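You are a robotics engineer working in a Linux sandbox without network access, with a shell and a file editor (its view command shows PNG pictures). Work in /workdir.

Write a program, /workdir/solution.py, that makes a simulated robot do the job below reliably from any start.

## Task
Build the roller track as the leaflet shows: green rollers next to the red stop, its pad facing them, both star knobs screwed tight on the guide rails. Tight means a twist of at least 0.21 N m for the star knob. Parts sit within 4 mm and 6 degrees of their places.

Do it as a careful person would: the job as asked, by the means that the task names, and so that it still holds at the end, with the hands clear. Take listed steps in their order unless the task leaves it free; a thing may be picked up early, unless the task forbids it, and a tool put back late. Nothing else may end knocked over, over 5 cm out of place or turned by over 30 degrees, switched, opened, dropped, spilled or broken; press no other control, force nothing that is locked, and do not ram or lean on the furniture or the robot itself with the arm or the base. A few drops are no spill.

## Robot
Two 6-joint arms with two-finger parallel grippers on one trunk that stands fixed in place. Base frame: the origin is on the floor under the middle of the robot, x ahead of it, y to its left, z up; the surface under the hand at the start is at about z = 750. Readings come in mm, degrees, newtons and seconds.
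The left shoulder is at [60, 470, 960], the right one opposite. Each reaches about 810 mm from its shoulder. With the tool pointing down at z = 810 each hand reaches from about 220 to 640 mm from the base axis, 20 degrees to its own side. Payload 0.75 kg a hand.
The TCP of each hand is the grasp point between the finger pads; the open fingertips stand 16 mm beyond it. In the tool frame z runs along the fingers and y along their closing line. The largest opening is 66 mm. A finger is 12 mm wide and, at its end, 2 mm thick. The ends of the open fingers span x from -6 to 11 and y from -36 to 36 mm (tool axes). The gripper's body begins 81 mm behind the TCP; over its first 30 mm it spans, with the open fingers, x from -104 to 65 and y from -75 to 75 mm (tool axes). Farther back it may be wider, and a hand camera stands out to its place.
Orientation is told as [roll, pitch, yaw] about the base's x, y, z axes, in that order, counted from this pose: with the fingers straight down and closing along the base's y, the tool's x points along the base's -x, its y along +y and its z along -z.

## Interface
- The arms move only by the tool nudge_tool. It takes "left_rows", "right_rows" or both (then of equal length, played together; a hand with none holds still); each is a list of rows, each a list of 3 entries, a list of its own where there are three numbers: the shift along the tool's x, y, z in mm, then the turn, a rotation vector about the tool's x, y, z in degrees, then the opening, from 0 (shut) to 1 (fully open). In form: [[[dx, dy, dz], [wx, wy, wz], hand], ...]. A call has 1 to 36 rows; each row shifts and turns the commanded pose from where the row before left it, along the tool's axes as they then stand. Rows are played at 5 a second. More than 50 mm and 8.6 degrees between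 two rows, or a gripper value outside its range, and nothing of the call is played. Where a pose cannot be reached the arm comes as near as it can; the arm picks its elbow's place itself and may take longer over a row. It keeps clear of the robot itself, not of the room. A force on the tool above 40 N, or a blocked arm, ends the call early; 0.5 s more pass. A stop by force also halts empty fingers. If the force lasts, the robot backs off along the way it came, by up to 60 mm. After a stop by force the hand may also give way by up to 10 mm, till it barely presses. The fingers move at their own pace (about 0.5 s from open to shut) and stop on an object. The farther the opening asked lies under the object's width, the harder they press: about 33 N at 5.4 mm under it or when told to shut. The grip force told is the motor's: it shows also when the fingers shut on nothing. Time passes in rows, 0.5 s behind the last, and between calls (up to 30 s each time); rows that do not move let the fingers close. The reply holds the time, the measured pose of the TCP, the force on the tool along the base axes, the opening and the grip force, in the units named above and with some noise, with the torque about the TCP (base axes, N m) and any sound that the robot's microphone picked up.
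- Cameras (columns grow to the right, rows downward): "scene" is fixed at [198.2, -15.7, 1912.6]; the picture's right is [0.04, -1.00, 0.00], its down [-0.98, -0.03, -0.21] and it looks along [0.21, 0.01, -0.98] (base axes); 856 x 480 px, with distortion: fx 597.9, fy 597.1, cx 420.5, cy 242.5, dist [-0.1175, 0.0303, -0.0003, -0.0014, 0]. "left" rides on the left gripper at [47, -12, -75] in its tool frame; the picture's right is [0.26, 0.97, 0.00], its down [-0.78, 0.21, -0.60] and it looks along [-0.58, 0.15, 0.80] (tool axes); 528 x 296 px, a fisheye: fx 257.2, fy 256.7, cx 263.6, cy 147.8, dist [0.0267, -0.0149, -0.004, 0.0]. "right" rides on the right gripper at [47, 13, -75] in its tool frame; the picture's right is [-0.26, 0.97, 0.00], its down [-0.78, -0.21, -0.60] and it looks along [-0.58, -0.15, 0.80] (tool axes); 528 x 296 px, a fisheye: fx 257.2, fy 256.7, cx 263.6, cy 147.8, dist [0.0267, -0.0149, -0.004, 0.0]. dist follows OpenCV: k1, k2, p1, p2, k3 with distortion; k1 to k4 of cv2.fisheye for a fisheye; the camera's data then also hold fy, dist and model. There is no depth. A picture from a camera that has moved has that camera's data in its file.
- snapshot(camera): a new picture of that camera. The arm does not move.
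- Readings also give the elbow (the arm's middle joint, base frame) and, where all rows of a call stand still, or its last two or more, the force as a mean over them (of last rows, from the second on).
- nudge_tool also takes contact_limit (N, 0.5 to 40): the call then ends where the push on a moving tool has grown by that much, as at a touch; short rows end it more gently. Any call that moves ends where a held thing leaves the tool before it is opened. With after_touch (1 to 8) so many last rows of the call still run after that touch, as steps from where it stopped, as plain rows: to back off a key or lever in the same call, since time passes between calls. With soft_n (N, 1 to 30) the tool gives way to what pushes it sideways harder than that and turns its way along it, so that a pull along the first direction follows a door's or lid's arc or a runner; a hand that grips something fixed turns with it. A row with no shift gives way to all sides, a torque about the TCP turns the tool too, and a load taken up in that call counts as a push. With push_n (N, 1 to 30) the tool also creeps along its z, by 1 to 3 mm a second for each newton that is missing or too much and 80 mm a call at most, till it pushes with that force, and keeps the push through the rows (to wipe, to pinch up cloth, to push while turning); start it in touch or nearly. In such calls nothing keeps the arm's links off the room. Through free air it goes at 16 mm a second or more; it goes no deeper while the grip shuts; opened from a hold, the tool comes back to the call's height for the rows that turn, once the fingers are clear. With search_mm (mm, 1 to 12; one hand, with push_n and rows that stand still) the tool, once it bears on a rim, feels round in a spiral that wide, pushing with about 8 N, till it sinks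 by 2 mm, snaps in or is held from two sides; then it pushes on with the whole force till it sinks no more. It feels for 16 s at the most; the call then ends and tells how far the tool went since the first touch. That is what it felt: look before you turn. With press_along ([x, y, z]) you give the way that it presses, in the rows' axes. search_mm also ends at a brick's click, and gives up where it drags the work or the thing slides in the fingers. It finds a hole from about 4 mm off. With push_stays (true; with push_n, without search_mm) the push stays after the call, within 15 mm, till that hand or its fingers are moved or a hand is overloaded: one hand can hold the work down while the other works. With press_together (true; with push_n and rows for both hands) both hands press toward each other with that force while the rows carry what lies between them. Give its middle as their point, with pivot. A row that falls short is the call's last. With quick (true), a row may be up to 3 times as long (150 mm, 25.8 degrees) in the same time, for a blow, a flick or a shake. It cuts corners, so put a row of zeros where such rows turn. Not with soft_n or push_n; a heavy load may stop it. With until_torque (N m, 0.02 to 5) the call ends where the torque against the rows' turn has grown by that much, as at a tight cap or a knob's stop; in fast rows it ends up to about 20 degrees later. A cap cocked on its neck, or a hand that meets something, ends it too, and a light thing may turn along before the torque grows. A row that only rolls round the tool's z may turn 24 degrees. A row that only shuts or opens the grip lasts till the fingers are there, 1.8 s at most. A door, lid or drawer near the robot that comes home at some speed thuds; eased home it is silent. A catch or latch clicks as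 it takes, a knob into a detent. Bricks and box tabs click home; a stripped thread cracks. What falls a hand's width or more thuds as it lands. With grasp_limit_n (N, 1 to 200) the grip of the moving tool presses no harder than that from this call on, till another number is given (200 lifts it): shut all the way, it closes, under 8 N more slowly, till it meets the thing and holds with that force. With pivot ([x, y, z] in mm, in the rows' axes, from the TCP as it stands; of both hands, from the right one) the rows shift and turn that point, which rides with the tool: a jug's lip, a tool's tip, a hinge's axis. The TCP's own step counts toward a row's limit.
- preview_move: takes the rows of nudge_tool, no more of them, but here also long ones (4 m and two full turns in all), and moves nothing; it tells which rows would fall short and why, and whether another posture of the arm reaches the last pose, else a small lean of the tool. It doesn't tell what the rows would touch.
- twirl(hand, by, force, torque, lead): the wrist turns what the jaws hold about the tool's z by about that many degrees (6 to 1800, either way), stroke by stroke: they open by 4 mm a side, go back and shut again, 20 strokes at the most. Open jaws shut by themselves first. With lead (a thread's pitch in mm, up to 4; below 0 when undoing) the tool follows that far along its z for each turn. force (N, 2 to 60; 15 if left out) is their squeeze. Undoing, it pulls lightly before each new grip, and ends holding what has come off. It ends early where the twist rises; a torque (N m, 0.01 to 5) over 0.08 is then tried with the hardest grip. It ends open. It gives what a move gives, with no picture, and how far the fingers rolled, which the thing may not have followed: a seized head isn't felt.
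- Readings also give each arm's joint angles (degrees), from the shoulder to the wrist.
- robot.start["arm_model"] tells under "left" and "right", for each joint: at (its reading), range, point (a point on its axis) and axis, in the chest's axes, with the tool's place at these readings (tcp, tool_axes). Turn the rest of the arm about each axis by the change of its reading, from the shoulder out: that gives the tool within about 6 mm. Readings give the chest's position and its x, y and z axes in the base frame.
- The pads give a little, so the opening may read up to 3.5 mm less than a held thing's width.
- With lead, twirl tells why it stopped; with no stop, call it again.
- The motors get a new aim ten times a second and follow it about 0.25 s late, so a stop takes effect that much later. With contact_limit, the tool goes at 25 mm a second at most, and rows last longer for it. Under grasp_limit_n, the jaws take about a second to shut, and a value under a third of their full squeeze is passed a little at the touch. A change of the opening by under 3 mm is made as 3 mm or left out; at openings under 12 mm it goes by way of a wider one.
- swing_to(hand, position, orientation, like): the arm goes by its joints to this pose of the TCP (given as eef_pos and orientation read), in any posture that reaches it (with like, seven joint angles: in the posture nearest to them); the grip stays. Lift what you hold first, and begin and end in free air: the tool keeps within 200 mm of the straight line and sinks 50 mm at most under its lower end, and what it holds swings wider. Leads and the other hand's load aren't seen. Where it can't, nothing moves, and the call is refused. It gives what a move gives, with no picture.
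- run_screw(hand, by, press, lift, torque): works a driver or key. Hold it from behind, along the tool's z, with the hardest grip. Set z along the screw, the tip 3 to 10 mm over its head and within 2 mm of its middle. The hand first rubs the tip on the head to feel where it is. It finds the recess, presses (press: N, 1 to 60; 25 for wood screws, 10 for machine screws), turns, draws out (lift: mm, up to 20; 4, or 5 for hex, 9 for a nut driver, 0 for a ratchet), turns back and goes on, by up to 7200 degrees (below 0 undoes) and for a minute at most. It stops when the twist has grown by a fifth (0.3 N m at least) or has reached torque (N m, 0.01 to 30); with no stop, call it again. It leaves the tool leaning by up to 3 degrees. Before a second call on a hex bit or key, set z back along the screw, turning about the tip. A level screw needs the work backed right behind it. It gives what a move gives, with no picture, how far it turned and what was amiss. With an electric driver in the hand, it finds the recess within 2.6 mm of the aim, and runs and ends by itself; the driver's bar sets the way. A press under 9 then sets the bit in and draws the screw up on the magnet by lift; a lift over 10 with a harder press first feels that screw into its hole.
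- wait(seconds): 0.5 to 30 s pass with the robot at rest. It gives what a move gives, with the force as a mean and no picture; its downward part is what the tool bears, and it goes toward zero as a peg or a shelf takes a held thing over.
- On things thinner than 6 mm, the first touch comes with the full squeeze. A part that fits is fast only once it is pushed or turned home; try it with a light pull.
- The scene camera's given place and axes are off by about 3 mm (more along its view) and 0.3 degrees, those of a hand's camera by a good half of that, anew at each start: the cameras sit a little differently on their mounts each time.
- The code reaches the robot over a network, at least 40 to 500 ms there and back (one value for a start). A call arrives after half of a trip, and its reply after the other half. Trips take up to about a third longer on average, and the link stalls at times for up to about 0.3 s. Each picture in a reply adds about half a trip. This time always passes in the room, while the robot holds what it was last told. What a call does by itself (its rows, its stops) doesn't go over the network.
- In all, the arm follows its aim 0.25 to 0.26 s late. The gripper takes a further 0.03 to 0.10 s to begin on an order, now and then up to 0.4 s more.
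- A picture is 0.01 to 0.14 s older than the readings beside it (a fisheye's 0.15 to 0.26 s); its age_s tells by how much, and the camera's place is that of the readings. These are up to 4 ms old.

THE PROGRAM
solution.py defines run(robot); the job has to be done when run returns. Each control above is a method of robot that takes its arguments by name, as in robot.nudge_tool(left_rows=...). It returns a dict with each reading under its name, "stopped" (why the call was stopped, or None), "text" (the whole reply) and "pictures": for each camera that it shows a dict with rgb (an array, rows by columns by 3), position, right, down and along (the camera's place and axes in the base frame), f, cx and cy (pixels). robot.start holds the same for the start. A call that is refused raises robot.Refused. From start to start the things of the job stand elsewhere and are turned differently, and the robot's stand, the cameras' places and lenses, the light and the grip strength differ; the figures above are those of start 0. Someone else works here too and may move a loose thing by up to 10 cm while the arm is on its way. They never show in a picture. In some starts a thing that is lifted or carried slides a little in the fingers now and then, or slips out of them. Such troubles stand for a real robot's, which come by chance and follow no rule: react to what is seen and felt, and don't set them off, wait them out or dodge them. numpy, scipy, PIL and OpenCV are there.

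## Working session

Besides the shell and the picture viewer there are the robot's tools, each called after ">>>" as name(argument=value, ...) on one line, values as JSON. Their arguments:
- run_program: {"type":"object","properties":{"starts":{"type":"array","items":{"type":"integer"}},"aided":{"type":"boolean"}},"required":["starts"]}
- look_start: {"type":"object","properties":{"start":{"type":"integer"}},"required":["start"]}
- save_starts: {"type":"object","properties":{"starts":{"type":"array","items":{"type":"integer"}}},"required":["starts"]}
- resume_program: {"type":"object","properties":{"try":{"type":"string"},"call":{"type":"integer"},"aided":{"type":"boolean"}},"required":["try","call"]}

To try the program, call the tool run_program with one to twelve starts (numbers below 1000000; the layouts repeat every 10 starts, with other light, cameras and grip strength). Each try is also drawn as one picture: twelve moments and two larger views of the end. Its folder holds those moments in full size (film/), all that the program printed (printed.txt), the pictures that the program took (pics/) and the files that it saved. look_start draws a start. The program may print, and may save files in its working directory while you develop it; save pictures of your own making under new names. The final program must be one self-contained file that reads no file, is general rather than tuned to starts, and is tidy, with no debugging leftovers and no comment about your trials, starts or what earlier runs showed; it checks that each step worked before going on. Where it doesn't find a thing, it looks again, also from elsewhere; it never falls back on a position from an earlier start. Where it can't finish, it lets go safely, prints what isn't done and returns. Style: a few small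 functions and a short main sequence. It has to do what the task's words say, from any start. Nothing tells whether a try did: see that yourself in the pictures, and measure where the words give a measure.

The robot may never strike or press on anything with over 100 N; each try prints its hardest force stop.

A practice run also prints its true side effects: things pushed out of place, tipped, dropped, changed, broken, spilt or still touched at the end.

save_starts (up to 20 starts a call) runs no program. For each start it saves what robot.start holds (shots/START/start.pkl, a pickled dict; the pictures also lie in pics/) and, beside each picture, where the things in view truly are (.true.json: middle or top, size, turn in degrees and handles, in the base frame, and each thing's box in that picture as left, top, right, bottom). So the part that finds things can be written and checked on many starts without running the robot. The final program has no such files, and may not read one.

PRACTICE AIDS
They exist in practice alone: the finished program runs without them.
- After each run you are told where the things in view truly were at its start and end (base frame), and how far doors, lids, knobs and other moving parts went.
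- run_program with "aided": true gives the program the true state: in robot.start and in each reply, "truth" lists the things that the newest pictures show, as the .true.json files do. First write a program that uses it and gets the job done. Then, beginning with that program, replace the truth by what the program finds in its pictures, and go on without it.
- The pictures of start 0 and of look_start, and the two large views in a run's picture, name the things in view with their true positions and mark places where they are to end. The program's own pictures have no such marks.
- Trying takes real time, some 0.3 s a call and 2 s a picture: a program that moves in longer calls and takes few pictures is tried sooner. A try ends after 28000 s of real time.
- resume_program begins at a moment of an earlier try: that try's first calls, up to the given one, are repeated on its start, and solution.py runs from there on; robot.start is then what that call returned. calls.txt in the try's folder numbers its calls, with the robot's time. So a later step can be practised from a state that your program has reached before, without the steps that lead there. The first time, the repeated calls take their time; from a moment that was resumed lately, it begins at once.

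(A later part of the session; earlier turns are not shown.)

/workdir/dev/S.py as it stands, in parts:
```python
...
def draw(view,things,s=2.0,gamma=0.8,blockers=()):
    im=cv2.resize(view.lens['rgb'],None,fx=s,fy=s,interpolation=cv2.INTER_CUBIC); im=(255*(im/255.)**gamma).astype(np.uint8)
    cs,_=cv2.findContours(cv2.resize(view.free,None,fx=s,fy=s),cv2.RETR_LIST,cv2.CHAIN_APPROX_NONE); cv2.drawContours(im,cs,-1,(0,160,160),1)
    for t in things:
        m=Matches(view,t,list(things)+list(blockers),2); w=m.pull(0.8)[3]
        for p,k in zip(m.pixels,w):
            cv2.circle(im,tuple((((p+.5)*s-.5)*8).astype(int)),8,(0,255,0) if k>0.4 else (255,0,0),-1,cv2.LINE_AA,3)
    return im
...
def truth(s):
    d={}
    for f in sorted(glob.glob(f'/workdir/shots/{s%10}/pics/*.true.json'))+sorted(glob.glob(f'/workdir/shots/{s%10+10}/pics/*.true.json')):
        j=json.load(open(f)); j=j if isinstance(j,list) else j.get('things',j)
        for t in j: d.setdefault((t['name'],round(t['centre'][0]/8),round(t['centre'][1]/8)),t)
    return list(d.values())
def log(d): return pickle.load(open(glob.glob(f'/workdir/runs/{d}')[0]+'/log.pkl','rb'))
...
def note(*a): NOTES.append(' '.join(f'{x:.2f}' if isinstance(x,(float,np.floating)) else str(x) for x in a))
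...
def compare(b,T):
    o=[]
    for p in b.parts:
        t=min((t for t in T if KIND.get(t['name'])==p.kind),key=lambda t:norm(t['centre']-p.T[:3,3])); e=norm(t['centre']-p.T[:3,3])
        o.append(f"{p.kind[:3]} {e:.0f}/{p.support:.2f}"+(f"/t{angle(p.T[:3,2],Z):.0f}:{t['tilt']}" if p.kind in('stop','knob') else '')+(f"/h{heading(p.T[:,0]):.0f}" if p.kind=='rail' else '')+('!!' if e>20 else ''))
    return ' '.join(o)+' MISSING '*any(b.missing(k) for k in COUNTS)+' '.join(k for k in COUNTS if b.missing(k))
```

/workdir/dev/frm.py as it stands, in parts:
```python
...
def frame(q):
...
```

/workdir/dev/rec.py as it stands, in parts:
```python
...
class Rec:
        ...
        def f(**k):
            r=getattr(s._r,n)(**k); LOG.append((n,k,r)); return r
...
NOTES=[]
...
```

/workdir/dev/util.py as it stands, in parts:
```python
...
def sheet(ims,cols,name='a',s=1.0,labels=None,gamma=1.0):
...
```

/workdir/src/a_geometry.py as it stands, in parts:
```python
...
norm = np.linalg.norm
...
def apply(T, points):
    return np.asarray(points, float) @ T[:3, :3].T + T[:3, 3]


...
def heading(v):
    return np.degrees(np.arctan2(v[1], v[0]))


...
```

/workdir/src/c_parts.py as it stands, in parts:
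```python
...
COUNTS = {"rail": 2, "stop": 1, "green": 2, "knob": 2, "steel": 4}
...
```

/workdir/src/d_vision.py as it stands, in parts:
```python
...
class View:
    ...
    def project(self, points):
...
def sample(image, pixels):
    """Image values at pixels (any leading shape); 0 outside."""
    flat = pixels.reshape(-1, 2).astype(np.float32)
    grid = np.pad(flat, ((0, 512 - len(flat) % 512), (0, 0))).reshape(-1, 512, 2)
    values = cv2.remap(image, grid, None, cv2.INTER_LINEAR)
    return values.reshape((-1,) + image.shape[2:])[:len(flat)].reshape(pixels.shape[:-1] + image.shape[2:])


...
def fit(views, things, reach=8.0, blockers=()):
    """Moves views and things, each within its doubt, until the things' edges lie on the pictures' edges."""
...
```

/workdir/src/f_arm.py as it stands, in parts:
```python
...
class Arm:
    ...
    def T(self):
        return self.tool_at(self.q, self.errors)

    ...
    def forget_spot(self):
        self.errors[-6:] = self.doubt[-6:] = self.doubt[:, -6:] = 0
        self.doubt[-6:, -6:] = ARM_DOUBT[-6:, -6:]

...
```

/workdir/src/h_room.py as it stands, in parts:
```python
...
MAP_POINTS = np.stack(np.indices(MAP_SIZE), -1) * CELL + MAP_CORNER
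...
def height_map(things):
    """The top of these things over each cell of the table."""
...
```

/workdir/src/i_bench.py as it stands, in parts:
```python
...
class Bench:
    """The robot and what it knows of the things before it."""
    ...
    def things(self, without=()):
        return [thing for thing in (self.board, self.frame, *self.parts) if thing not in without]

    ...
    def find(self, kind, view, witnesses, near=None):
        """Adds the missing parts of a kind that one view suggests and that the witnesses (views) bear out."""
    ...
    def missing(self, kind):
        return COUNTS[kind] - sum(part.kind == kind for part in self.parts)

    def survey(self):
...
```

>>> run_program(starts=[20,21,22,23,24,25,26,27,28,29], aided=true)

```text
start 20: the program ran to its end; ended at 85 s after 29 calls; force stops 0; side effects: none; picture: runs/008_start20/film.png
truly, at the start (base frame, mm): blue track frame middle [425.0, -20.0, 803.0], turned -90.0 degrees; steel roller middle [365.0, 244.0, 777.0], turned -90.0 degrees; steel roller middle [365.0, 374.0, 777.0], turned -90.0 degrees; steel roller middle [525.0, 245.0, 777.0], turned -90.0 degrees; steel roller middle [499.0, 428.0, 777.0], turned 12.0 degrees; green brake roller middle [365.0, 309.0, 777.0], turned -90.0 degrees; green brake roller middle [525.0, 310.0, 777.0], turned -90.0 degrees; red end stop middle [538.0, -445.0, 792.0], turned -60.0 degrees; yellow guide rail middle [445.0, -256.0, 772.0], turned -180.0 degrees; yellow guide rail middle [445.0, -322.0, 772.0], turned -180.0 degrees; star knob middle [325.0, -410.0, 775.0], turned 90.0 degrees; star knob middle [331.0, -489.0, 766.0], turned -6.0 degrees; roller track board middle [445.0, -20.0, 762.0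], turned -90.0 degrees
truly, at the end (base frame, mm): blue track frame middle [425.0, -20.0, 803.0], turned -90.0 degrees; steel roller middle [365.0, 244.0, 777.0], turned -90.0 degrees; steel roller middle [365.0, 374.0, 777.0], turned -90.0 degrees; steel roller middle [525.0, 245.0, 777.0], turned -90.0 degrees; steel roller middle [499.0, 428.0, 777.0], turned 12.0 degrees; green brake roller middle [365.0, 309.0, 777.0], turned -90.0 degrees; green brake roller middle [525.0, 310.0, 777.0], turned -90.0 degrees; red end stop middle [538.0, -445.0, 792.0], turned -60.0 degrees; yellow guide rail middle [445.0, -256.0, 772.0], turned -180.0 degrees; yellow guide rail middle [445.0, -322.0, 772.0], turned -180.0 degrees; star knob middle [325.0, -410.0, 775.0], turned 90.0 degrees; star knob middle [331.0, -489.0, 766.0], turned -6.0 degrees
truly, parts that move: middle left locker door turns from 0 (shut) to 100 (open) degrees: 0 at the start, 0 to 0 on the way, 0 at the end; bottom left locker door turns from 0 (shut) to 100 (open) degrees: 0 at the start, 0 to 0 on the way, 0 at the end

start 21: the program ran to its end; ended at 69 s after 29 calls; force stops 0; side effects: none; picture: runs/008_start21/film.png
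truly, at the start (base frame, mm): blue track frame middle [521.0, 4.0, 803.0], turned 81.0 degrees; steel roller middle [465.0, 244.0, 777.0], turned -90.0 degrees; steel roller middle [471.0, 571.0, 765.0], turned -114.0 degrees; steel roller middle [625.0, 244.0, 777.0], turned -90.0 degrees; steel roller middle [549.0, 491.0, 765.0], turned -53.0 degrees; green brake roller middle [465.0, 309.0, 777.0], turned -90.0 degrees; green brake roller middle [625.0, 309.0, 777.0], turned -90.0 degrees; red end stop middle [627.0, -478.0, 780.0], turned -95.0 degrees; yellow guide rail middle [545.0, -256.0, 772.0], turned -180.0 degrees; yellow guide rail middle [545.0, -322.0, 772.0], turned -180.0 degrees; star knob middle [460.0, -373.0, 775.0], turned 1.0 degrees; star knob middle [485.0, -446.0, 775.0], turned 0.0 degrees; roller track board middle [545.0, -20.0, 762.0], turned -90.0 degrees
truly, at the end (base frame, mm): blue track frame middle [521.0, 4.0, 803.0], turned 81.0 degrees; steel roller middle [465.0, 244.0, 777.0], turned -90.0 degrees; steel roller middle [471.0, 571.0, 765.0], turned -114.0 degrees; steel roller middle [625.0, 244.0, 777.0], turned -90.0 degrees; steel roller middle [549.0, 491.0, 765.0], turned -53.0 degrees; green brake roller middle [465.0, 309.0, 777.0], turned -90.0 degrees; green brake roller middle [625.0, 309.0, 777.0], turned -90.0 degrees; red end stop middle [627.0, -478.0, 780.0], turned -95.0 degrees; yellow guide rail middle [545.0, -256.0, 772.0], turned -180.0 degrees; yellow guide rail middle [545.0, -322.0, 772.0], turned -180.0 degrees; star knob middle [460.0, -373.0, 775.0], turned 1.0 degrees; star knob middle [485.0, -446.0, 775.0], turned 0.0 degrees
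truly, parts that move: middle left locker door turns from 0 (shut) to 100 (open) degrees: 0 at the start, 0 to 0 on the way, 0 at the end

start 22: the program ran to its end; ended at 75 s after 29 calls; force stops 0; side effects: none; picture: runs/008_start22/film.png
truly, at the start (base frame, mm): blue track frame middle [442.0, 42.0, 803.0], turned -55.0 degrees; steel roller middle [365.0, 294.0, 777.0], turned -90.0 degrees; steel roller middle [368.0, 483.0, 776.0], turned 150.0 degrees; steel roller middle [525.0, 295.0, 777.0], turned -90.0 degrees; steel roller middle [525.0, 425.0, 777.0], turned -90.0 degrees; green brake roller middle [365.0, 359.0, 777.0], turned -90.0 degrees; green brake roller middle [525.0, 360.0, 777.0], turned -90.0 degrees; red end stop middle [526.0, -476.0, 766.0], turned 90.0 degrees; yellow guide rail middle [445.0, -206.0, 772.0], turned -180.0 degrees; yellow guide rail middle [445.0, -272.0, 772.0], turned -180.0 degrees; star knob middle [321.0, -472.0, 763.0], turned 51.0 degrees; star knob middle [374.0, -325.0, 775.0], turned 147.0 degrees; roller track board middle [445.0, 30.0, 762.0], turned -90.0 degrees
truly, at the end (base frame, mm): blue track frame middle [442.0, 42.0, 803.0], turned -55.0 degrees; steel roller middle [365.0, 294.0, 777.0], turned -90.0 degrees; steel roller middle [368.0, 483.0, 776.0], turned 150.0 degrees; steel roller middle [525.0, 295.0, 777.0], turned -90.0 degrees; steel roller middle [525.0, 425.0, 777.0], turned -90.0 degrees; green brake roller middle [365.0, 359.0, 777.0], turned -90.0 degrees; green brake roller middle [525.0, 360.0, 777.0], turned -90.0 degrees; red end stop middle [526.0, -476.0, 766.0], turned 90.0 degrees; yellow guide rail middle [445.0, -206.0,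 772.0], turned -180.0 degrees; yellow guide rail middle [445.0, -272.0, 772.0], turned -180.0 degrees; star knob middle [321.0, -472.0, 763.0], turned 51.0 degrees; star knob middle [374.0, -325.0, 775.0], turned 147.0 degrees
truly, parts that move: middle left locker door turns from 0 (shut) to 100 (open) degrees: 0 at the start, 0 to 0 on the way, 0 at the end; bottom left locker door turns from 0 (shut) to 100 (open) degrees: 0 at the start, 0 to 0 on the way, 0 at the end

start 23: the program ran to its end; ended at 74 s after 29 calls; force stops 0; side effects: none; picture: runs/008_start23/film.png
truly, at the start (base frame, mm): blue track frame middle [561.0, 34.0, 803.0], turned 79.0 degrees; steel roller middle [465.0, 294.0, 777.0], turned -90.0 degrees; steel roller middle [504.0, 477.0, 777.0], turned -89.0 degrees; steel roller middle [625.0, 294.0, 777.0], turned -90.0 degrees; steel roller middle [694.0, 469.0, 777.0], turned 3.0 degrees; green brake roller middle [465.0, 359.0, 777.0], turned -90.0 degrees; green brake roller middle [625.0, 359.0, 777.0], turned -90.0 degrees; red end stop middle [700.0, -321.0, 792.0], turned -89.0 degrees; yellow guide rail middle [545.0, -206.0, 772.0], turned -180.0 degrees; yellow guide rail middle [545.0, -272.0, 772.0], turned -180.0 degrees; star knob middle [432.0, -392.0, 775.0], turned 126.0 degrees; star knob middle [493.0, -330.0, 775.0], turned 3.0 degrees; roller track board middle [545.0, 30.0, 762.0], turned -90.0 degrees
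truly, at the end (base frame, mm): blue track frame middle [561.0, 34.0, 803.0], turned 79.0 degrees; steel roller middle [465.0, 294.0, 777.0], turned -90.0 degrees; steel roller middle [504.0, 477.0, 777.0], turned -89.0 degrees; steel roller middle [625.0, 294.0, 777.0], turned -90.0 degrees; steel roller middle [694.0, 469.0, 777.0], turned 3.0 degrees; green brake roller middle [465.0, 359.0, 777.0], turned -90.0 degrees; green brake roller middle [625.0, 359.0, 777.0], turned -90.0 degrees; red end stop middle [700.0, -321.0, 792.0], turned -89.0 degrees; yellow guide rail middle [545.0, -206.0, 772.0], turned -180.0 degrees; yellow guide rail middle [545.0, -272.0, 772.0], turned -180.0 degrees; star knob middle [432.0, -392.0, 775.0], turned 126.0 degrees; star knob middle [493.0, -330.0, 775.0], turned 3.0 degrees

start 24: the program ran to its end; ended at 73 s after 29 calls; force stops 0; side effects: none; picture: runs/008_start24/film.png
truly, at the start (base frame, mm): blue track frame middle [474.0, -40.0, 803.0], turned -89.0 degrees; steel roller middle [365.0, 244.0, 777.0], turned -90.0 degrees; steel roller middle [466.0, 523.0, 765.0], turned 59.0 degrees; steel roller middle [525.0, 245.0, 777.0], turned -90.0 degrees; steel roller middle [569.0, 561.0, 765.0], turned -73.0 degrees; green brake roller middle [365.0, 309.0, 777.0], turned -90.0 degrees; green brake roller middle [525.0, 310.0, 777.0], turned -90.0 degrees; red end stop middle [562.0, -515.0, 760.0], turned 98.0 degrees; yellow guide rail middle [445.0, -256.0, 772.0], turned -180.0 degrees; yellow guide rail middle [445.0, -322.0, 772.0], turned -180.0 degrees; star knob middle [275.0, -362.0, 775.0], turned 2.0 degrees; star knob middle [366.0, -432.0, 775.0], turned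 -128.0 degrees; roller track board middle [445.0, -20.0, 762.0], turned -90.0 degrees
truly, at the end (base frame, mm): blue track frame middle [474.0, -40.0, 803.0], turned -89.0 degrees; steel roller middle [365.0, 244.0, 777.0], turned -90.0 degrees; steel roller middle [466.0, 523.0, 765.0], turned 59.0 degrees; steel roller middle [525.0, 245.0, 777.0], turned -90.0 degrees; steel roller middle [569.0, 561.0, 765.0], turned -73.0 degrees; green brake roller middle [365.0, 309.0, 777.0], turned -90.0 degrees; green brake roller middle [525.0, 310.0, 777.0], turned -90.0 degrees; red end stop middle [562.0, -515.0, 760.0], turned 98.0 degrees; yellow guide rail middle [445.0, -256.0, 772.0], turned -180.0 degrees; yellow guide rail middle [445.0, -322.0, 772.0], turned -180.0 degrees; star knob middle [275.0, -362.0, 775.0], turned 2.0 degrees; star knob middle [366.0, -432.0, 775.0], turned -128.0 degrees
truly, parts that move: middle left locker door turns from 0 (shut) to 100 (open) degrees: 0 at the start, 0 to 0 on the way, 0 at the end; bottom left locker door turns from 0 (shut) to 100 (open) degrees: 0 at the start, 0 to 0 on the way, 0 at the end

start 25: the program ran to its end; ended at 76 s after 29 calls; force stops 0; side effects: none; picture: runs/008_start25/film.png
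truly, at the start (base frame, mm): blue track frame middle [425.0, -20.0, 803.0], turned -90.0 degrees; steel roller middle [291.0, 149.0, 777.0], turned -1.0 degrees; steel roller middle [365.0, 374.0, 777.0], turned -90.0 degrees; steel roller middle [525.0, 244.0, 777.0], turned -90.0 degrees; steel roller middle [525.0, 374.0, 777.0], turned -90.0 degrees; green brake roller middle [365.0, 309.0, 777.0], turned -90.0 degrees; green brake roller middle [525.0, 309.0, 777.0], turned -90.0 degrees; red end stop middle [605.0, -397.0, 792.0], turned 66.0 degrees; yellow guide rail middle [445.0, -256.0, 772.0], turned -180.0 degrees; yellow guide rail middle [445.0, -322.0, 772.0], turned -180.0 degrees; star knob middle [318.0, -444.0, 775.0], turned 165.0 degrees; star knob middle [393.0, -383.0, 775.0], turned 24.0 degrees; roller track board middle [445.0, -20.0, 762.0], turned -90.0 degrees
truly, at the end (base frame, mm): blue track frame middle [425.0, -20.0, 803.0], turned -90.0 degrees; steel roller middle [291.0, 149.0, 777.0], turned -1.0 degrees; steel roller middle [365.0, 374.0, 777.0], turned -90.0 degrees; steel roller middle [525.0, 244.0, 777.0], turned -90.0 degrees; steel roller middle [525.0, 374.0, 777.0], turned -90.0 degrees; green brake roller middle [365.0, 309.0, 777.0], turned -90.0 degrees; green brake roller middle [525.0, 309.0, 777.0], turned -90.0 degrees; red end stop middle [605.0, -397.0, 792.0], turned 66.0 degrees; yellow guide rail middle [445.0, -256.0, 772.0], turned -180.0 degrees; yellow guide rail middle [445.0, -322.0, 772.0], turned -180.0 degrees; star knob middle [318.0, -444.0, 775.0], turned 165.0 degrees; star knob middle [393.0, -383.0, 775.0], turned 24.0 degrees
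truly, parts that move: middle left locker door turns from 0 (shut) to 100 (open) degrees: 0 at the start, 0 to 0 on the way, 0 at the end; bottom left locker door turns from 0 (shut) to 100 (open) degrees: 0 at the start, 0 to 0 on the way, 0 at the end

start 26: the program ran to its end; ended at 84 s after 30 calls; force stops 0; side effects: none; picture: runs/008_start26/film.png
truly, at the start (base frame, mm): blue track frame middle [425.0, 30.0, 803.0], turned -90.0 degrees; steel roller middle [365.0, 294.0, 777.0], turned -90.0 degrees; steel roller middle [373.0, 564.0, 765.0], turned 97.0 degrees; steel roller middle [525.0, 295.0, 777.0], turned -90.0 degrees; steel roller middle [525.0, 425.0, 777.0], turned -90.0 degrees; green brake roller middle [365.0, 359.0, 777.0], turned -90.0 degrees; green brake roller middle [525.0, 360.0, 777.0], turned -90.0 degrees; red end stop middle [596.0, -413.0, 792.0], turned -172.0 degrees; yellow guide rail middle [445.0, -206.0, 772.0], turned -180.0 degrees; yellow guide rail middle [445.0, -272.0, 772.0], turned -180.0 degrees; star knob middle [305.0, -401.0, 775.0], turned -161.0 degrees; star knob middle [399.0, -321.0, 775.0], turned -83.0 degrees; roller track board middle [445.0, 30.0, 762.0], turned -90.0 degrees
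truly, at the end (base frame, mm): blue track frame middle [425.0, 30.0, 803.0], turned -90.0 degrees; steel roller middle [365.0, 294.0, 777.0], turned -90.0 degrees; steel roller middle [373.0, 564.0, 765.0], turned 97.0 degrees; steel roller middle [525.0, 295.0, 777.0], turned -90.0 degrees; steel roller middle [525.0, 425.0, 777.0], turned -90.0 degrees; green brake roller middle [365.0, 359.0, 777.0], turned -90.0 degrees; green brake roller middle [525.0, 360.0, 777.0], turned -90.0 degrees; red end stop middle [596.0, -413.0, 792.0], turned -172.0 degrees; yellow guide rail middle [445.0, -206.0, 772.0], turned -180.0 degrees; yellow guide rail middle [445.0, -272.0, 772.0], turned -180.0 degrees; star knob middle [305.0, -401.0, 775.0], turned -161.0 degrees; star knob middle [399.0, -321.0, 775.0], turned -83.0 degrees
truly, parts that move: middle left locker door turns from 0 (shut) to 100 (open) degrees: 0 at the start, 0 to 0 on the way, 0 at the end; bottom left locker door turns from 0 (shut) to 100 (open) degrees: 0 at the start, 0 to 0 on the way, 0 at the end

start 27: the program ran to its end; ended at 77 s after 29 calls; force stops 0; side effects: none; picture: runs/008_start27/film.png
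truly, at the start (base frame, mm): blue track frame middle [425.0, -20.0, 803.0], turned -90.0 degrees; steel roller middle [365.0, 244.0, 777.0], turned -90.0 degrees; steel roller middle [365.0, 374.0, 777.0], turned -90.0 degrees; steel roller middle [596.0, 159.0, 777.0], turned 173.0 degrees; steel roller middle [525.0, 374.0, 777.0], turned -90.0 degrees; green brake roller middle [365.0, 309.0, 777.0], turned -90.0 degrees; green brake roller middle [525.0, 310.0, 777.0], turned -90.0 degrees; red end stop middle [515.0, -401.0, 792.0], turned -90.0 degrees; yellow guide rail middle [445.0, -256.0, 772.0], turned -180.0 degrees; yellow guide rail middle [445.0, -322.0, 772.0], turned -180.0 degrees; star knob middle [268.0, -465.0, 775.0], turned 146.0 degrees; star knob middle [335.0, -392.0, 775.0], turned 92.0 degrees; roller track board middle [445.0, -20.0, 762.0], turned -90.0 degrees
truly, at the end (base frame, mm): blue track frame middle [425.0, -20.0, 803.0], turned -90.0 degrees; steel roller middle [365.0, 244.0, 777.0], turned -90.0 degrees; steel roller middle [365.0, 374.0, 777.0], turned -90.0 degrees; steel roller middle [596.0, 159.0, 777.0], turned 173.0 degrees; steel roller middle [525.0, 374.0, 777.0], turned -90.0 degrees; green brake roller middle [365.0, 309.0, 777.0], turned -90.0 degrees; green brake roller middle [525.0, 310.0, 777.0], turned -90.0 degrees; red end stop middle [515.0, -401.0, 792.0], turned -90.0 degrees; yellow guide rail middle [445.0, -256.0, 772.0], turned -180.0 degrees; yellow guide rail middle [445.0, -322.0, 772.0], turned -180.0 degrees; star knob middle [268.0, -465.0, 775.0], turned 146.0 degrees; star knob middle [335.0, -392.0, 775.0], turned 92.0 degrees
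truly, parts that move: middle left locker door turns from 0 (shut) to 100 (open) degrees: 0 at the start, 0 to 0 on the way, 0 at the end

start 28: the program ran to its end; ended at 84 s after 30 calls; force stops 0; side effects: none; picture: runs/008_start28/film.png
truly, at the start (base frame, mm): blue track frame middle [487.0, 64.0, 803.0], turned 87.0 degrees; steel roller middle [365.0, 294.0, 777.0], turned -90.0 degrees; steel roller middle [405.0, 586.0, 765.0], turned -125.0 degrees; steel roller middle [525.0, 294.0, 777.0], turned -90.0 degrees; steel roller middle [576.0, 585.0, 765.0], turned -125.0 degrees; green brake roller middle [365.0, 359.0, 777.0], turned -90.0 degrees; green brake roller middle [525.0, 359.0, 777.0], turned -90.0 degrees; red end stop middle [460.0, -436.0, 780.0], turned -81.0 degrees; yellow guide rail middle [445.0, -206.0, 772.0], turned -180.0 degrees; yellow guide rail middle [445.0, -272.0, 772.0], turned -180.0 degrees; star knob middle [357.0, -492.0, 763.0], turned 107.0 degrees; star knob middle [379.0, -344.0, 775.0], turned -126.0 degrees; roller track board middle [445.0, 30.0, 762.0], turned -90.0 degrees
truly, at the end (base frame, mm): blue track frame middle [487.0, 64.0, 803.0], turned 87.0 degrees; steel roller middle [365.0, 294.0, 777.0], turned -90.0 degrees; steel roller middle [405.0, 586.0, 765.0], turned -125.0 degrees; steel roller middle [525.0, 294.0, 777.0], turned -90.0 degrees; steel roller middle [576.0, 585.0, 765.0], turned -125.0 degrees; green brake roller middle [365.0, 359.0, 777.0], turned -90.0 degrees; green brake roller middle [525.0, 359.0, 777.0], turned -90.0 degrees; red end stop middle [460.0, -436.0, 780.0], turned -81.0 degrees; yellow guide rail middle [445.0, -206.0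, 772.0], turned -180.0 degrees; yellow guide rail middle [445.0, -272.0, 772.0], turned -180.0 degrees; star knob middle [357.0, -492.0, 763.0], turned 107.0 degrees; star knob middle [379.0, -344.0, 775.0], turned -126.0 degrees
truly, parts that move: middle left locker door turns from 0 (shut) to 100 (open) degrees: 0 at the start, 0 to 0 on the way, 0 at the end; bottom left locker door turns from 0 (shut) to 100 (open) degrees: 0 at the start, 0 to 0 on the way, 0 at the end

start 29: the program ran to its end; ended at 69 s after 29 calls; force stops 0; side effects: none; picture: runs/008_start29/film.png
truly, at the start (base frame, mm): blue track frame middle [404.0, -24.0, 803.0], turned 80.0 degrees; steel roller middle [365.0, 244.0, 777.0], turned -90.0 degrees; steel roller middle [326.0, 512.0, 765.0], turned -91.0 degrees; steel roller middle [525.0, 244.0, 777.0], turned -90.0 degrees; steel roller middle [596.0, 441.0, 775.0], turned 9.0 degrees; green brake roller middle [365.0, 309.0, 777.0], turned -90.0 degrees; green brake roller middle [520.0, 344.0, 777.0], turned 3.0 degrees; red end stop middle [527.0, -457.0, 792.0], turned -56.0 degrees; yellow guide rail middle [445.0, -256.0, 772.0], turned -180.0 degrees; yellow guide rail middle [445.0, -322.0, 772.0], turned -180.0 degrees; star knob middle [288.0, -467.0, 775.0], turned 64.0 degrees; star knob middle [409.0, -479.0, 763.0], turned -53.0 degrees; roller track board middle [445.0, -20.0, 762.0], turned -90.0 degrees
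truly, at the end (base frame, mm): blue track frame middle [404.0, -24.0, 803.0], turned 80.0 degrees; steel roller middle [365.0, 244.0, 777.0], turned -90.0 degrees; steel roller middle [326.0, 512.0, 765.0], turned -91.0 degrees; steel roller middle [525.0, 244.0, 777.0], turned -90.0 degrees; steel roller middle [596.0, 441.0, 775.0], turned 9.0 degrees; green brake roller middle [365.0, 309.0, 777.0], turned -90.0 degrees; green brake roller middle [520.0, 344.0, 777.0], turned 3.0 degrees; red end stop middle [527.0, -457.0, 792.0], turned -56.0 degrees; yellow guide rail middle [445.0, -256.0, 772.0], turned -180.0 degrees; yellow guide rail middle [445.0, -322.0, 772.0], turned -180.0 degrees; star knob middle [288.0, -467.0, 775.0], turned 64.0 degrees; star knob middle [409.0, -479.0, 763.0], turned -53.0 degrees
truly, parts that move: middle left locker door turns from 0 (shut) to 100 (open) degrees: 0 at the start, 0 to 0 on the way, 0 at the end; bottom left locker door turns from 0 (shut) to 100 (open) degrees: 0 at the start, 0 to 0 on the way, 0 at the end
```

```bash
cd /workdir/dev; export OMP_NUM_THREADS=1 OPENBLAS_NUM_THREADS=1; cat > sv.py <<'E'
from S import *
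class Play:
    def __init__(s,L): s.L=L; s.start=L[0][2]; s.i=0
    def snapshot(s,camera):
        while True:
            s.i+=1; n,k,r=s.L[s.i]
            if 'clock' in r: [a.note(r) for a in s.b.arms]
            elif k['camera']==camera: return r
def bench(d):
    L=log(d); P=Play(L); b=P.b=Bench(P)
    for a in b.arms: a.travel=lambda T,a=a:a.forget_spot()
    return b
if __name__=='__main__':
  for s in range(20,30):
    b=bench(f'008_start{s}'); V=b.survey(); T=truth(s); f=[t for t in T if 'frame' in t['name']][0]
    print(s,b.board.T[:2,3],heading(b.board.T[:,0]).round(2),b.frame.T[:2,3]-f['centre'][:2],(heading(b.frame.T[:,0])-f['yaw']).round(1))
    if s==24: sheet([draw(v,b.things(),1.0) for v in V[1:]]+[cv2.resize(draw(V[0],b.things(),1.0),(528,296))],3)
E
python3 sv.py
```

```text
20 [451.78 -18.12] 0.12 [6.64 1.41] 0.1
21 [544.45 -24.04] 0.5 [-0.6 -4.6] 0.4
22 [451.3   24.27] 0.15 [ 5.87 -5.54] 0.3
23 [545.75  29.94] -0.02 [ 0.86 -0.59] -0.1
24 [455.09 -14.58] -0.19 [10.07  4.12] -0.5
25 [450.04 -23.96] -0.07 [ 4.95 -4.59] -0.1
26 [453.39  34.89] 0.33 [8.21 4.16] 0.3
27 [454.77 -30.56] 0.54 [  9.84 -12.12] 0.5
28 [446.54  33.91] 0.54 [1.32 4.26] 0.5
29 [452.78 -16.19] -0.01 [7.2  2.76] -0.0
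```

View /workdir/v/a.png

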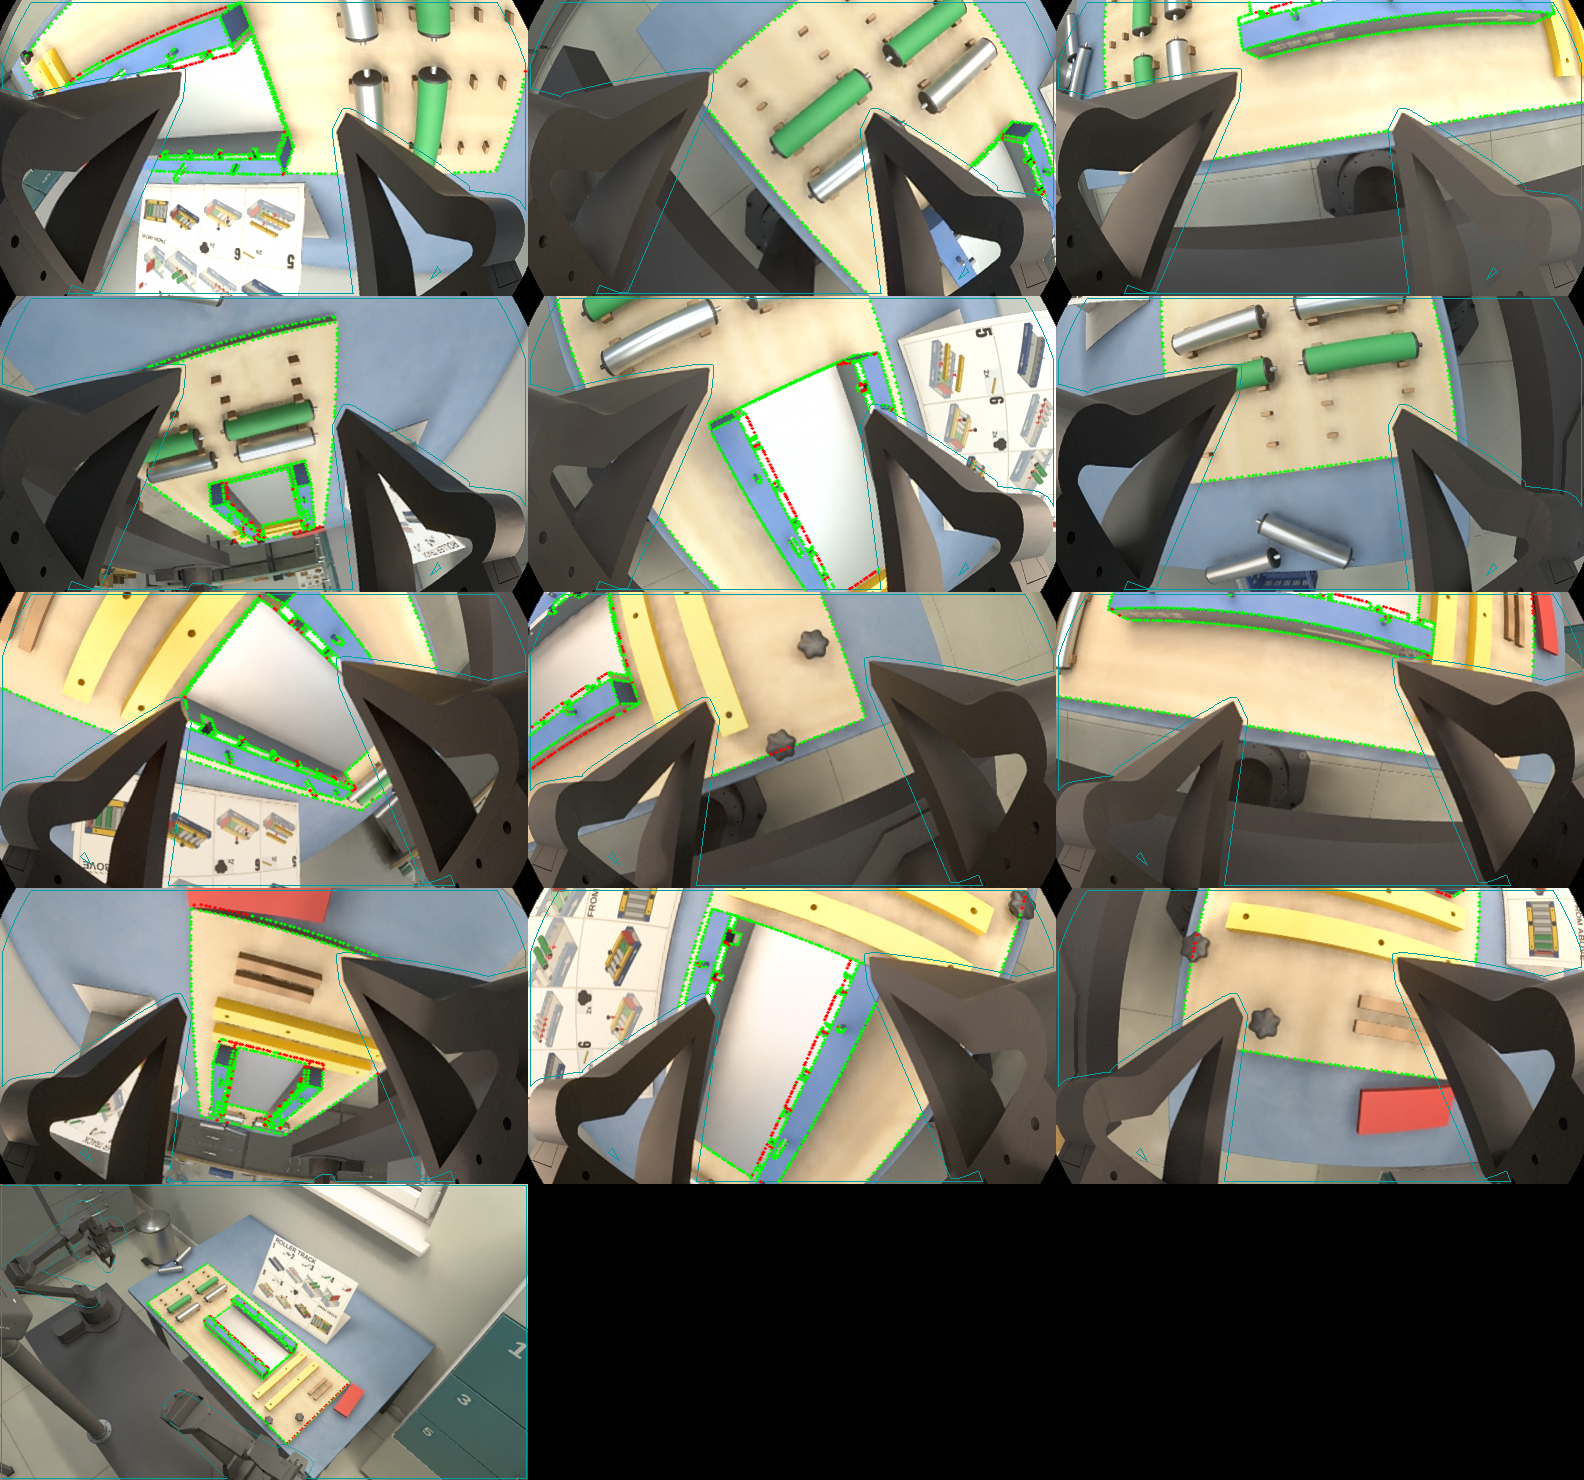

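```bash
cd /workdir/dev; export OMP_NUM_THREADS=1 OPENBLAS_NUM_THREADS=1; cat > t.py <<'E'
from sv import *
ims=[]
for s in map(int,sys.argv[1:]):
    b=bench(f'008_start{s}'); V=b.survey(); v=V[0]; t1=time.time()
    for k in COUNTS: NOTES.clear(); b.find(k,v,V)
    print(s,'%.0fs'%(time.time()-t1),compare(b,truth(s)))
    if b.missing('steel'): print('\n'.join(NOTES[:8]))
    c=v.project(b.board.T[:3,3]+[0,300,0]).astype(int); im=np.pad(draw(v,b.parts,2.5),((400,400),(400,400),(0,0)))
    ims.append(im[int(c[1]*2.5)+100:int(c[1]*2.5)+700,int(c[0]*2.5)+50:int(c[0]*2.5)+750])
sheet(ims,2)
E
python3 t.py 20 24
```

```text
20 24s rai 7/0.86/h180 rai 7/0.82/h180 sto 10/0.87/t0:0 gre 7/0.86 gre 6/0.86 kno 8/0.95/t2:0 kno 7/0.72/t91:90 MISSING steel
  cand steel 1.00 [288.   6. 780.] 0.14 105
  cand steel 1.00 [161. 108. 766.] 0.07 172
  cand steel 1.00 [250.  26. 760.] 0.11 161
  cand steel 1.00 [289.  23. 776.] 0.15 174
  cand steel 1.00 [233.  25. 766.] 0.17 175
  cand steel 1.00 [290. 141. 775.] 0.17 153
  cand steel 1.00 [131. 158. 768.] 0.13 165
  cand steel 1.00 [275. 177. 769.] 0.17 200
24 25s sto 10/0.92/t91:90 gre 14/0.85 gre 13/0.88 kno 9/0.86/t3:0 kno 10/0.79/t1:0 MISSING rail steel
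  cand steel 1.00 [250. 208. 767.] 0.14 192
  cand steel 1.00 [265. 279. 762.] 0.22 139
  cand steel 1.00 [284. 304. 774.] 0.21 140
  cand steel 1.00 [278. 421. 778.] 0.05 113
  cand steel 1.00 [266. 394. 778.] 0.14 93
  cand steel 1.00 [266. 357. 776.] 0.05 134
  cand steel 1.00 [266. 341. 762.] 0.05 155
  cand steel 1.00 [252. 323. 762.] 0.06 158/workdir/src/g_search.py:32: RuntimeWarning: Mean of empty slice.
  scores = sliding_window_view(maps, (2 * span + 1,) * 2, (1, 2))[way, row, column].mean(0)
numpy/_core/_methods.py:136: RuntimeWarning: invalid value encountered in divide
  ret = um.true_divide(
```

View /workdir/v/a.png

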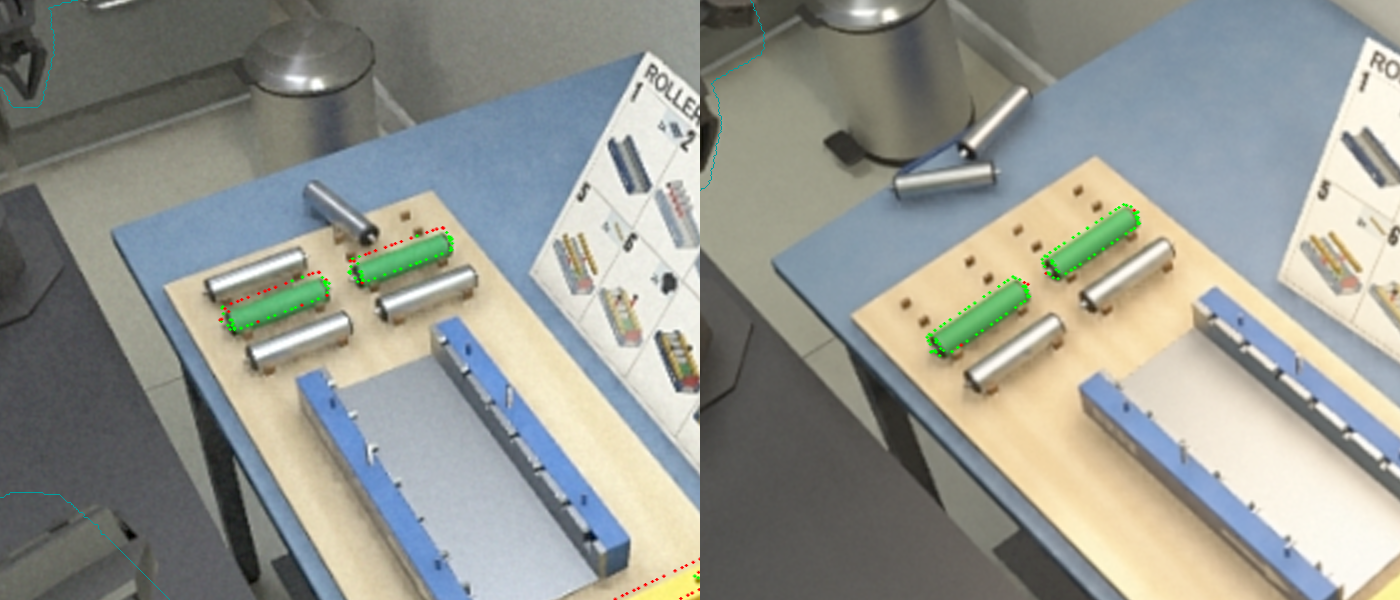

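```bash
cd /workdir/dev; export OMP_NUM_THREADS=1 OPENBLAS_NUM_THREADS=1; cat > t2.py <<'E'
from sv import *
ims=[]
for s in (20,24,26,28):
    b=bench(f'008_start{s}'); V=b.survey(); fit(V[:1],b.things(),10)
    ground=height_map([b.board])
    P=np.dstack([MAP_POINTS,ground+12])
    num=0;den=1e-6
    for v in V:
        px=v.project(P); ray=P-v.eye; d=norm(ray,axis=2); w=sample(v.free,px)*(ray[...,2]/d)**2*np.minimum(v.lens['f']/d,0.6)**2
        num=num+w[...,None]*np.log(sample(v.rgb,px)+12); den=den+w
    L=num/den[...,None]
    ims.append(np.clip(np.exp(L)-12,0,255).astype(np.uint8)[::-1,::-1][60:370,40:760])
    g=np.exp(-(np.ptp(L,axis=2)/0.15)**2)
    ims.append(np.dstack([g*255]*3).astype(np.uint8)[::-1,::-1][60:370,40:760])
sheet(ims,2)
E
python3 t2.py
```

```text
(no output)
```

View /workdir/v/a.png

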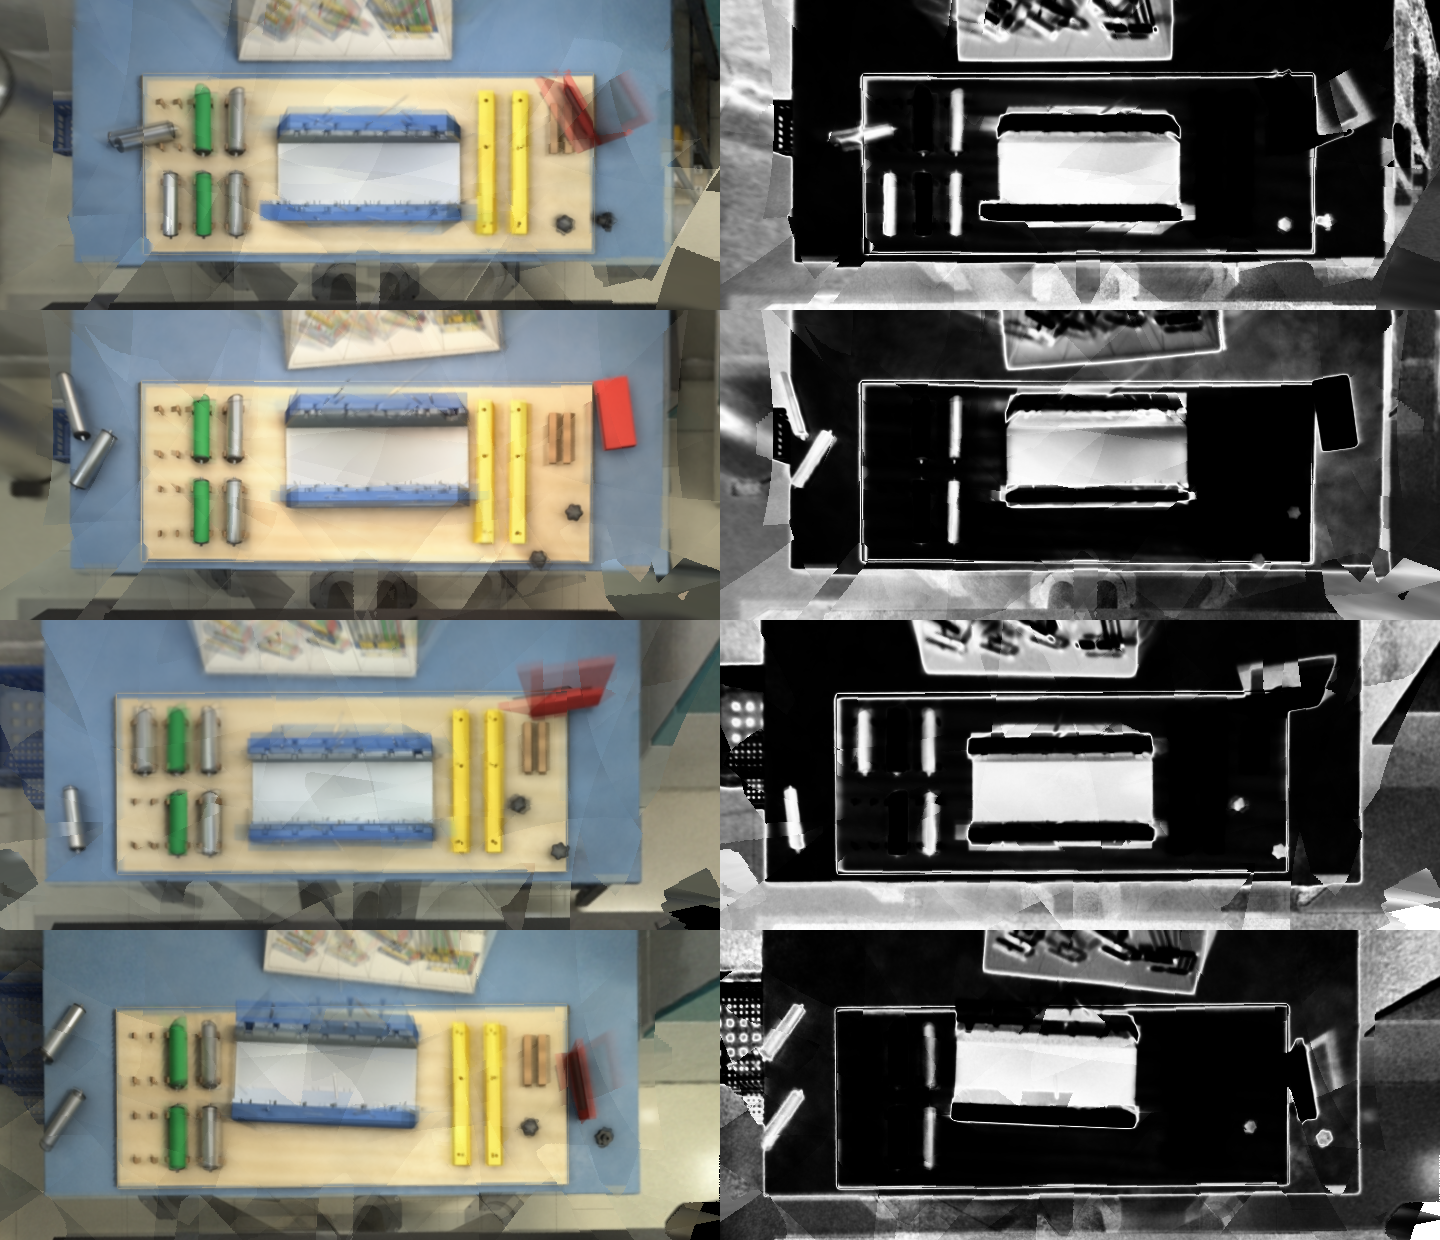

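```bash
cd /workdir/dev; export OMP_NUM_THREADS=1 OPENBLAS_NUM_THREADS=1; cat > t2.py <<'E'
from sv import *
ims=[]
for s,y0 in ((24,230),(28,230),(21,-450),(28,-450)):
    b=bench(f'008_start{s}'); V=b.survey(); fit(V[:1],b.things(),10)
    g=np.stack(np.meshgrid(np.arange(180,-180,-.5),np.arange(y0+220,y0,-.5),[13],indexing='ij'),-1)[:,:,0]
    P=apply(b.board.T,g)
    num=0;den=1e-6
    for v in V:
        px=v.project(P); ray=P-v.eye; d=norm(ray,axis=2); w=sample(v.free,px)*(ray[...,2]/d)**6*(v.lens['f']/d)**2
        num=num+w[...,None]*np.log(sample(v.rgb,px)+12); den=den+w
    im=np.clip(np.exp(num/den[...,None])-12,0,255).astype(np.uint8).copy()
    for x in range(-160,180,20): cv2.putText(im,str(x),(0,2*(180-x)+4),0,.35,(255,0,0)); im[2*(180-x),30::4]=(0,0,255)
    for y in range(y0+10,y0+220,20): cv2.putText(im,str(abs(y)),(2*(y0+220-y)-10,10),0,.35,(255,0,0)); im[12::4,2*(y0+220-y)]=(0,0,255)
    ims.append(im)
sheet(ims,4)
E
python3 t2.py
```

```text
(no output)
```

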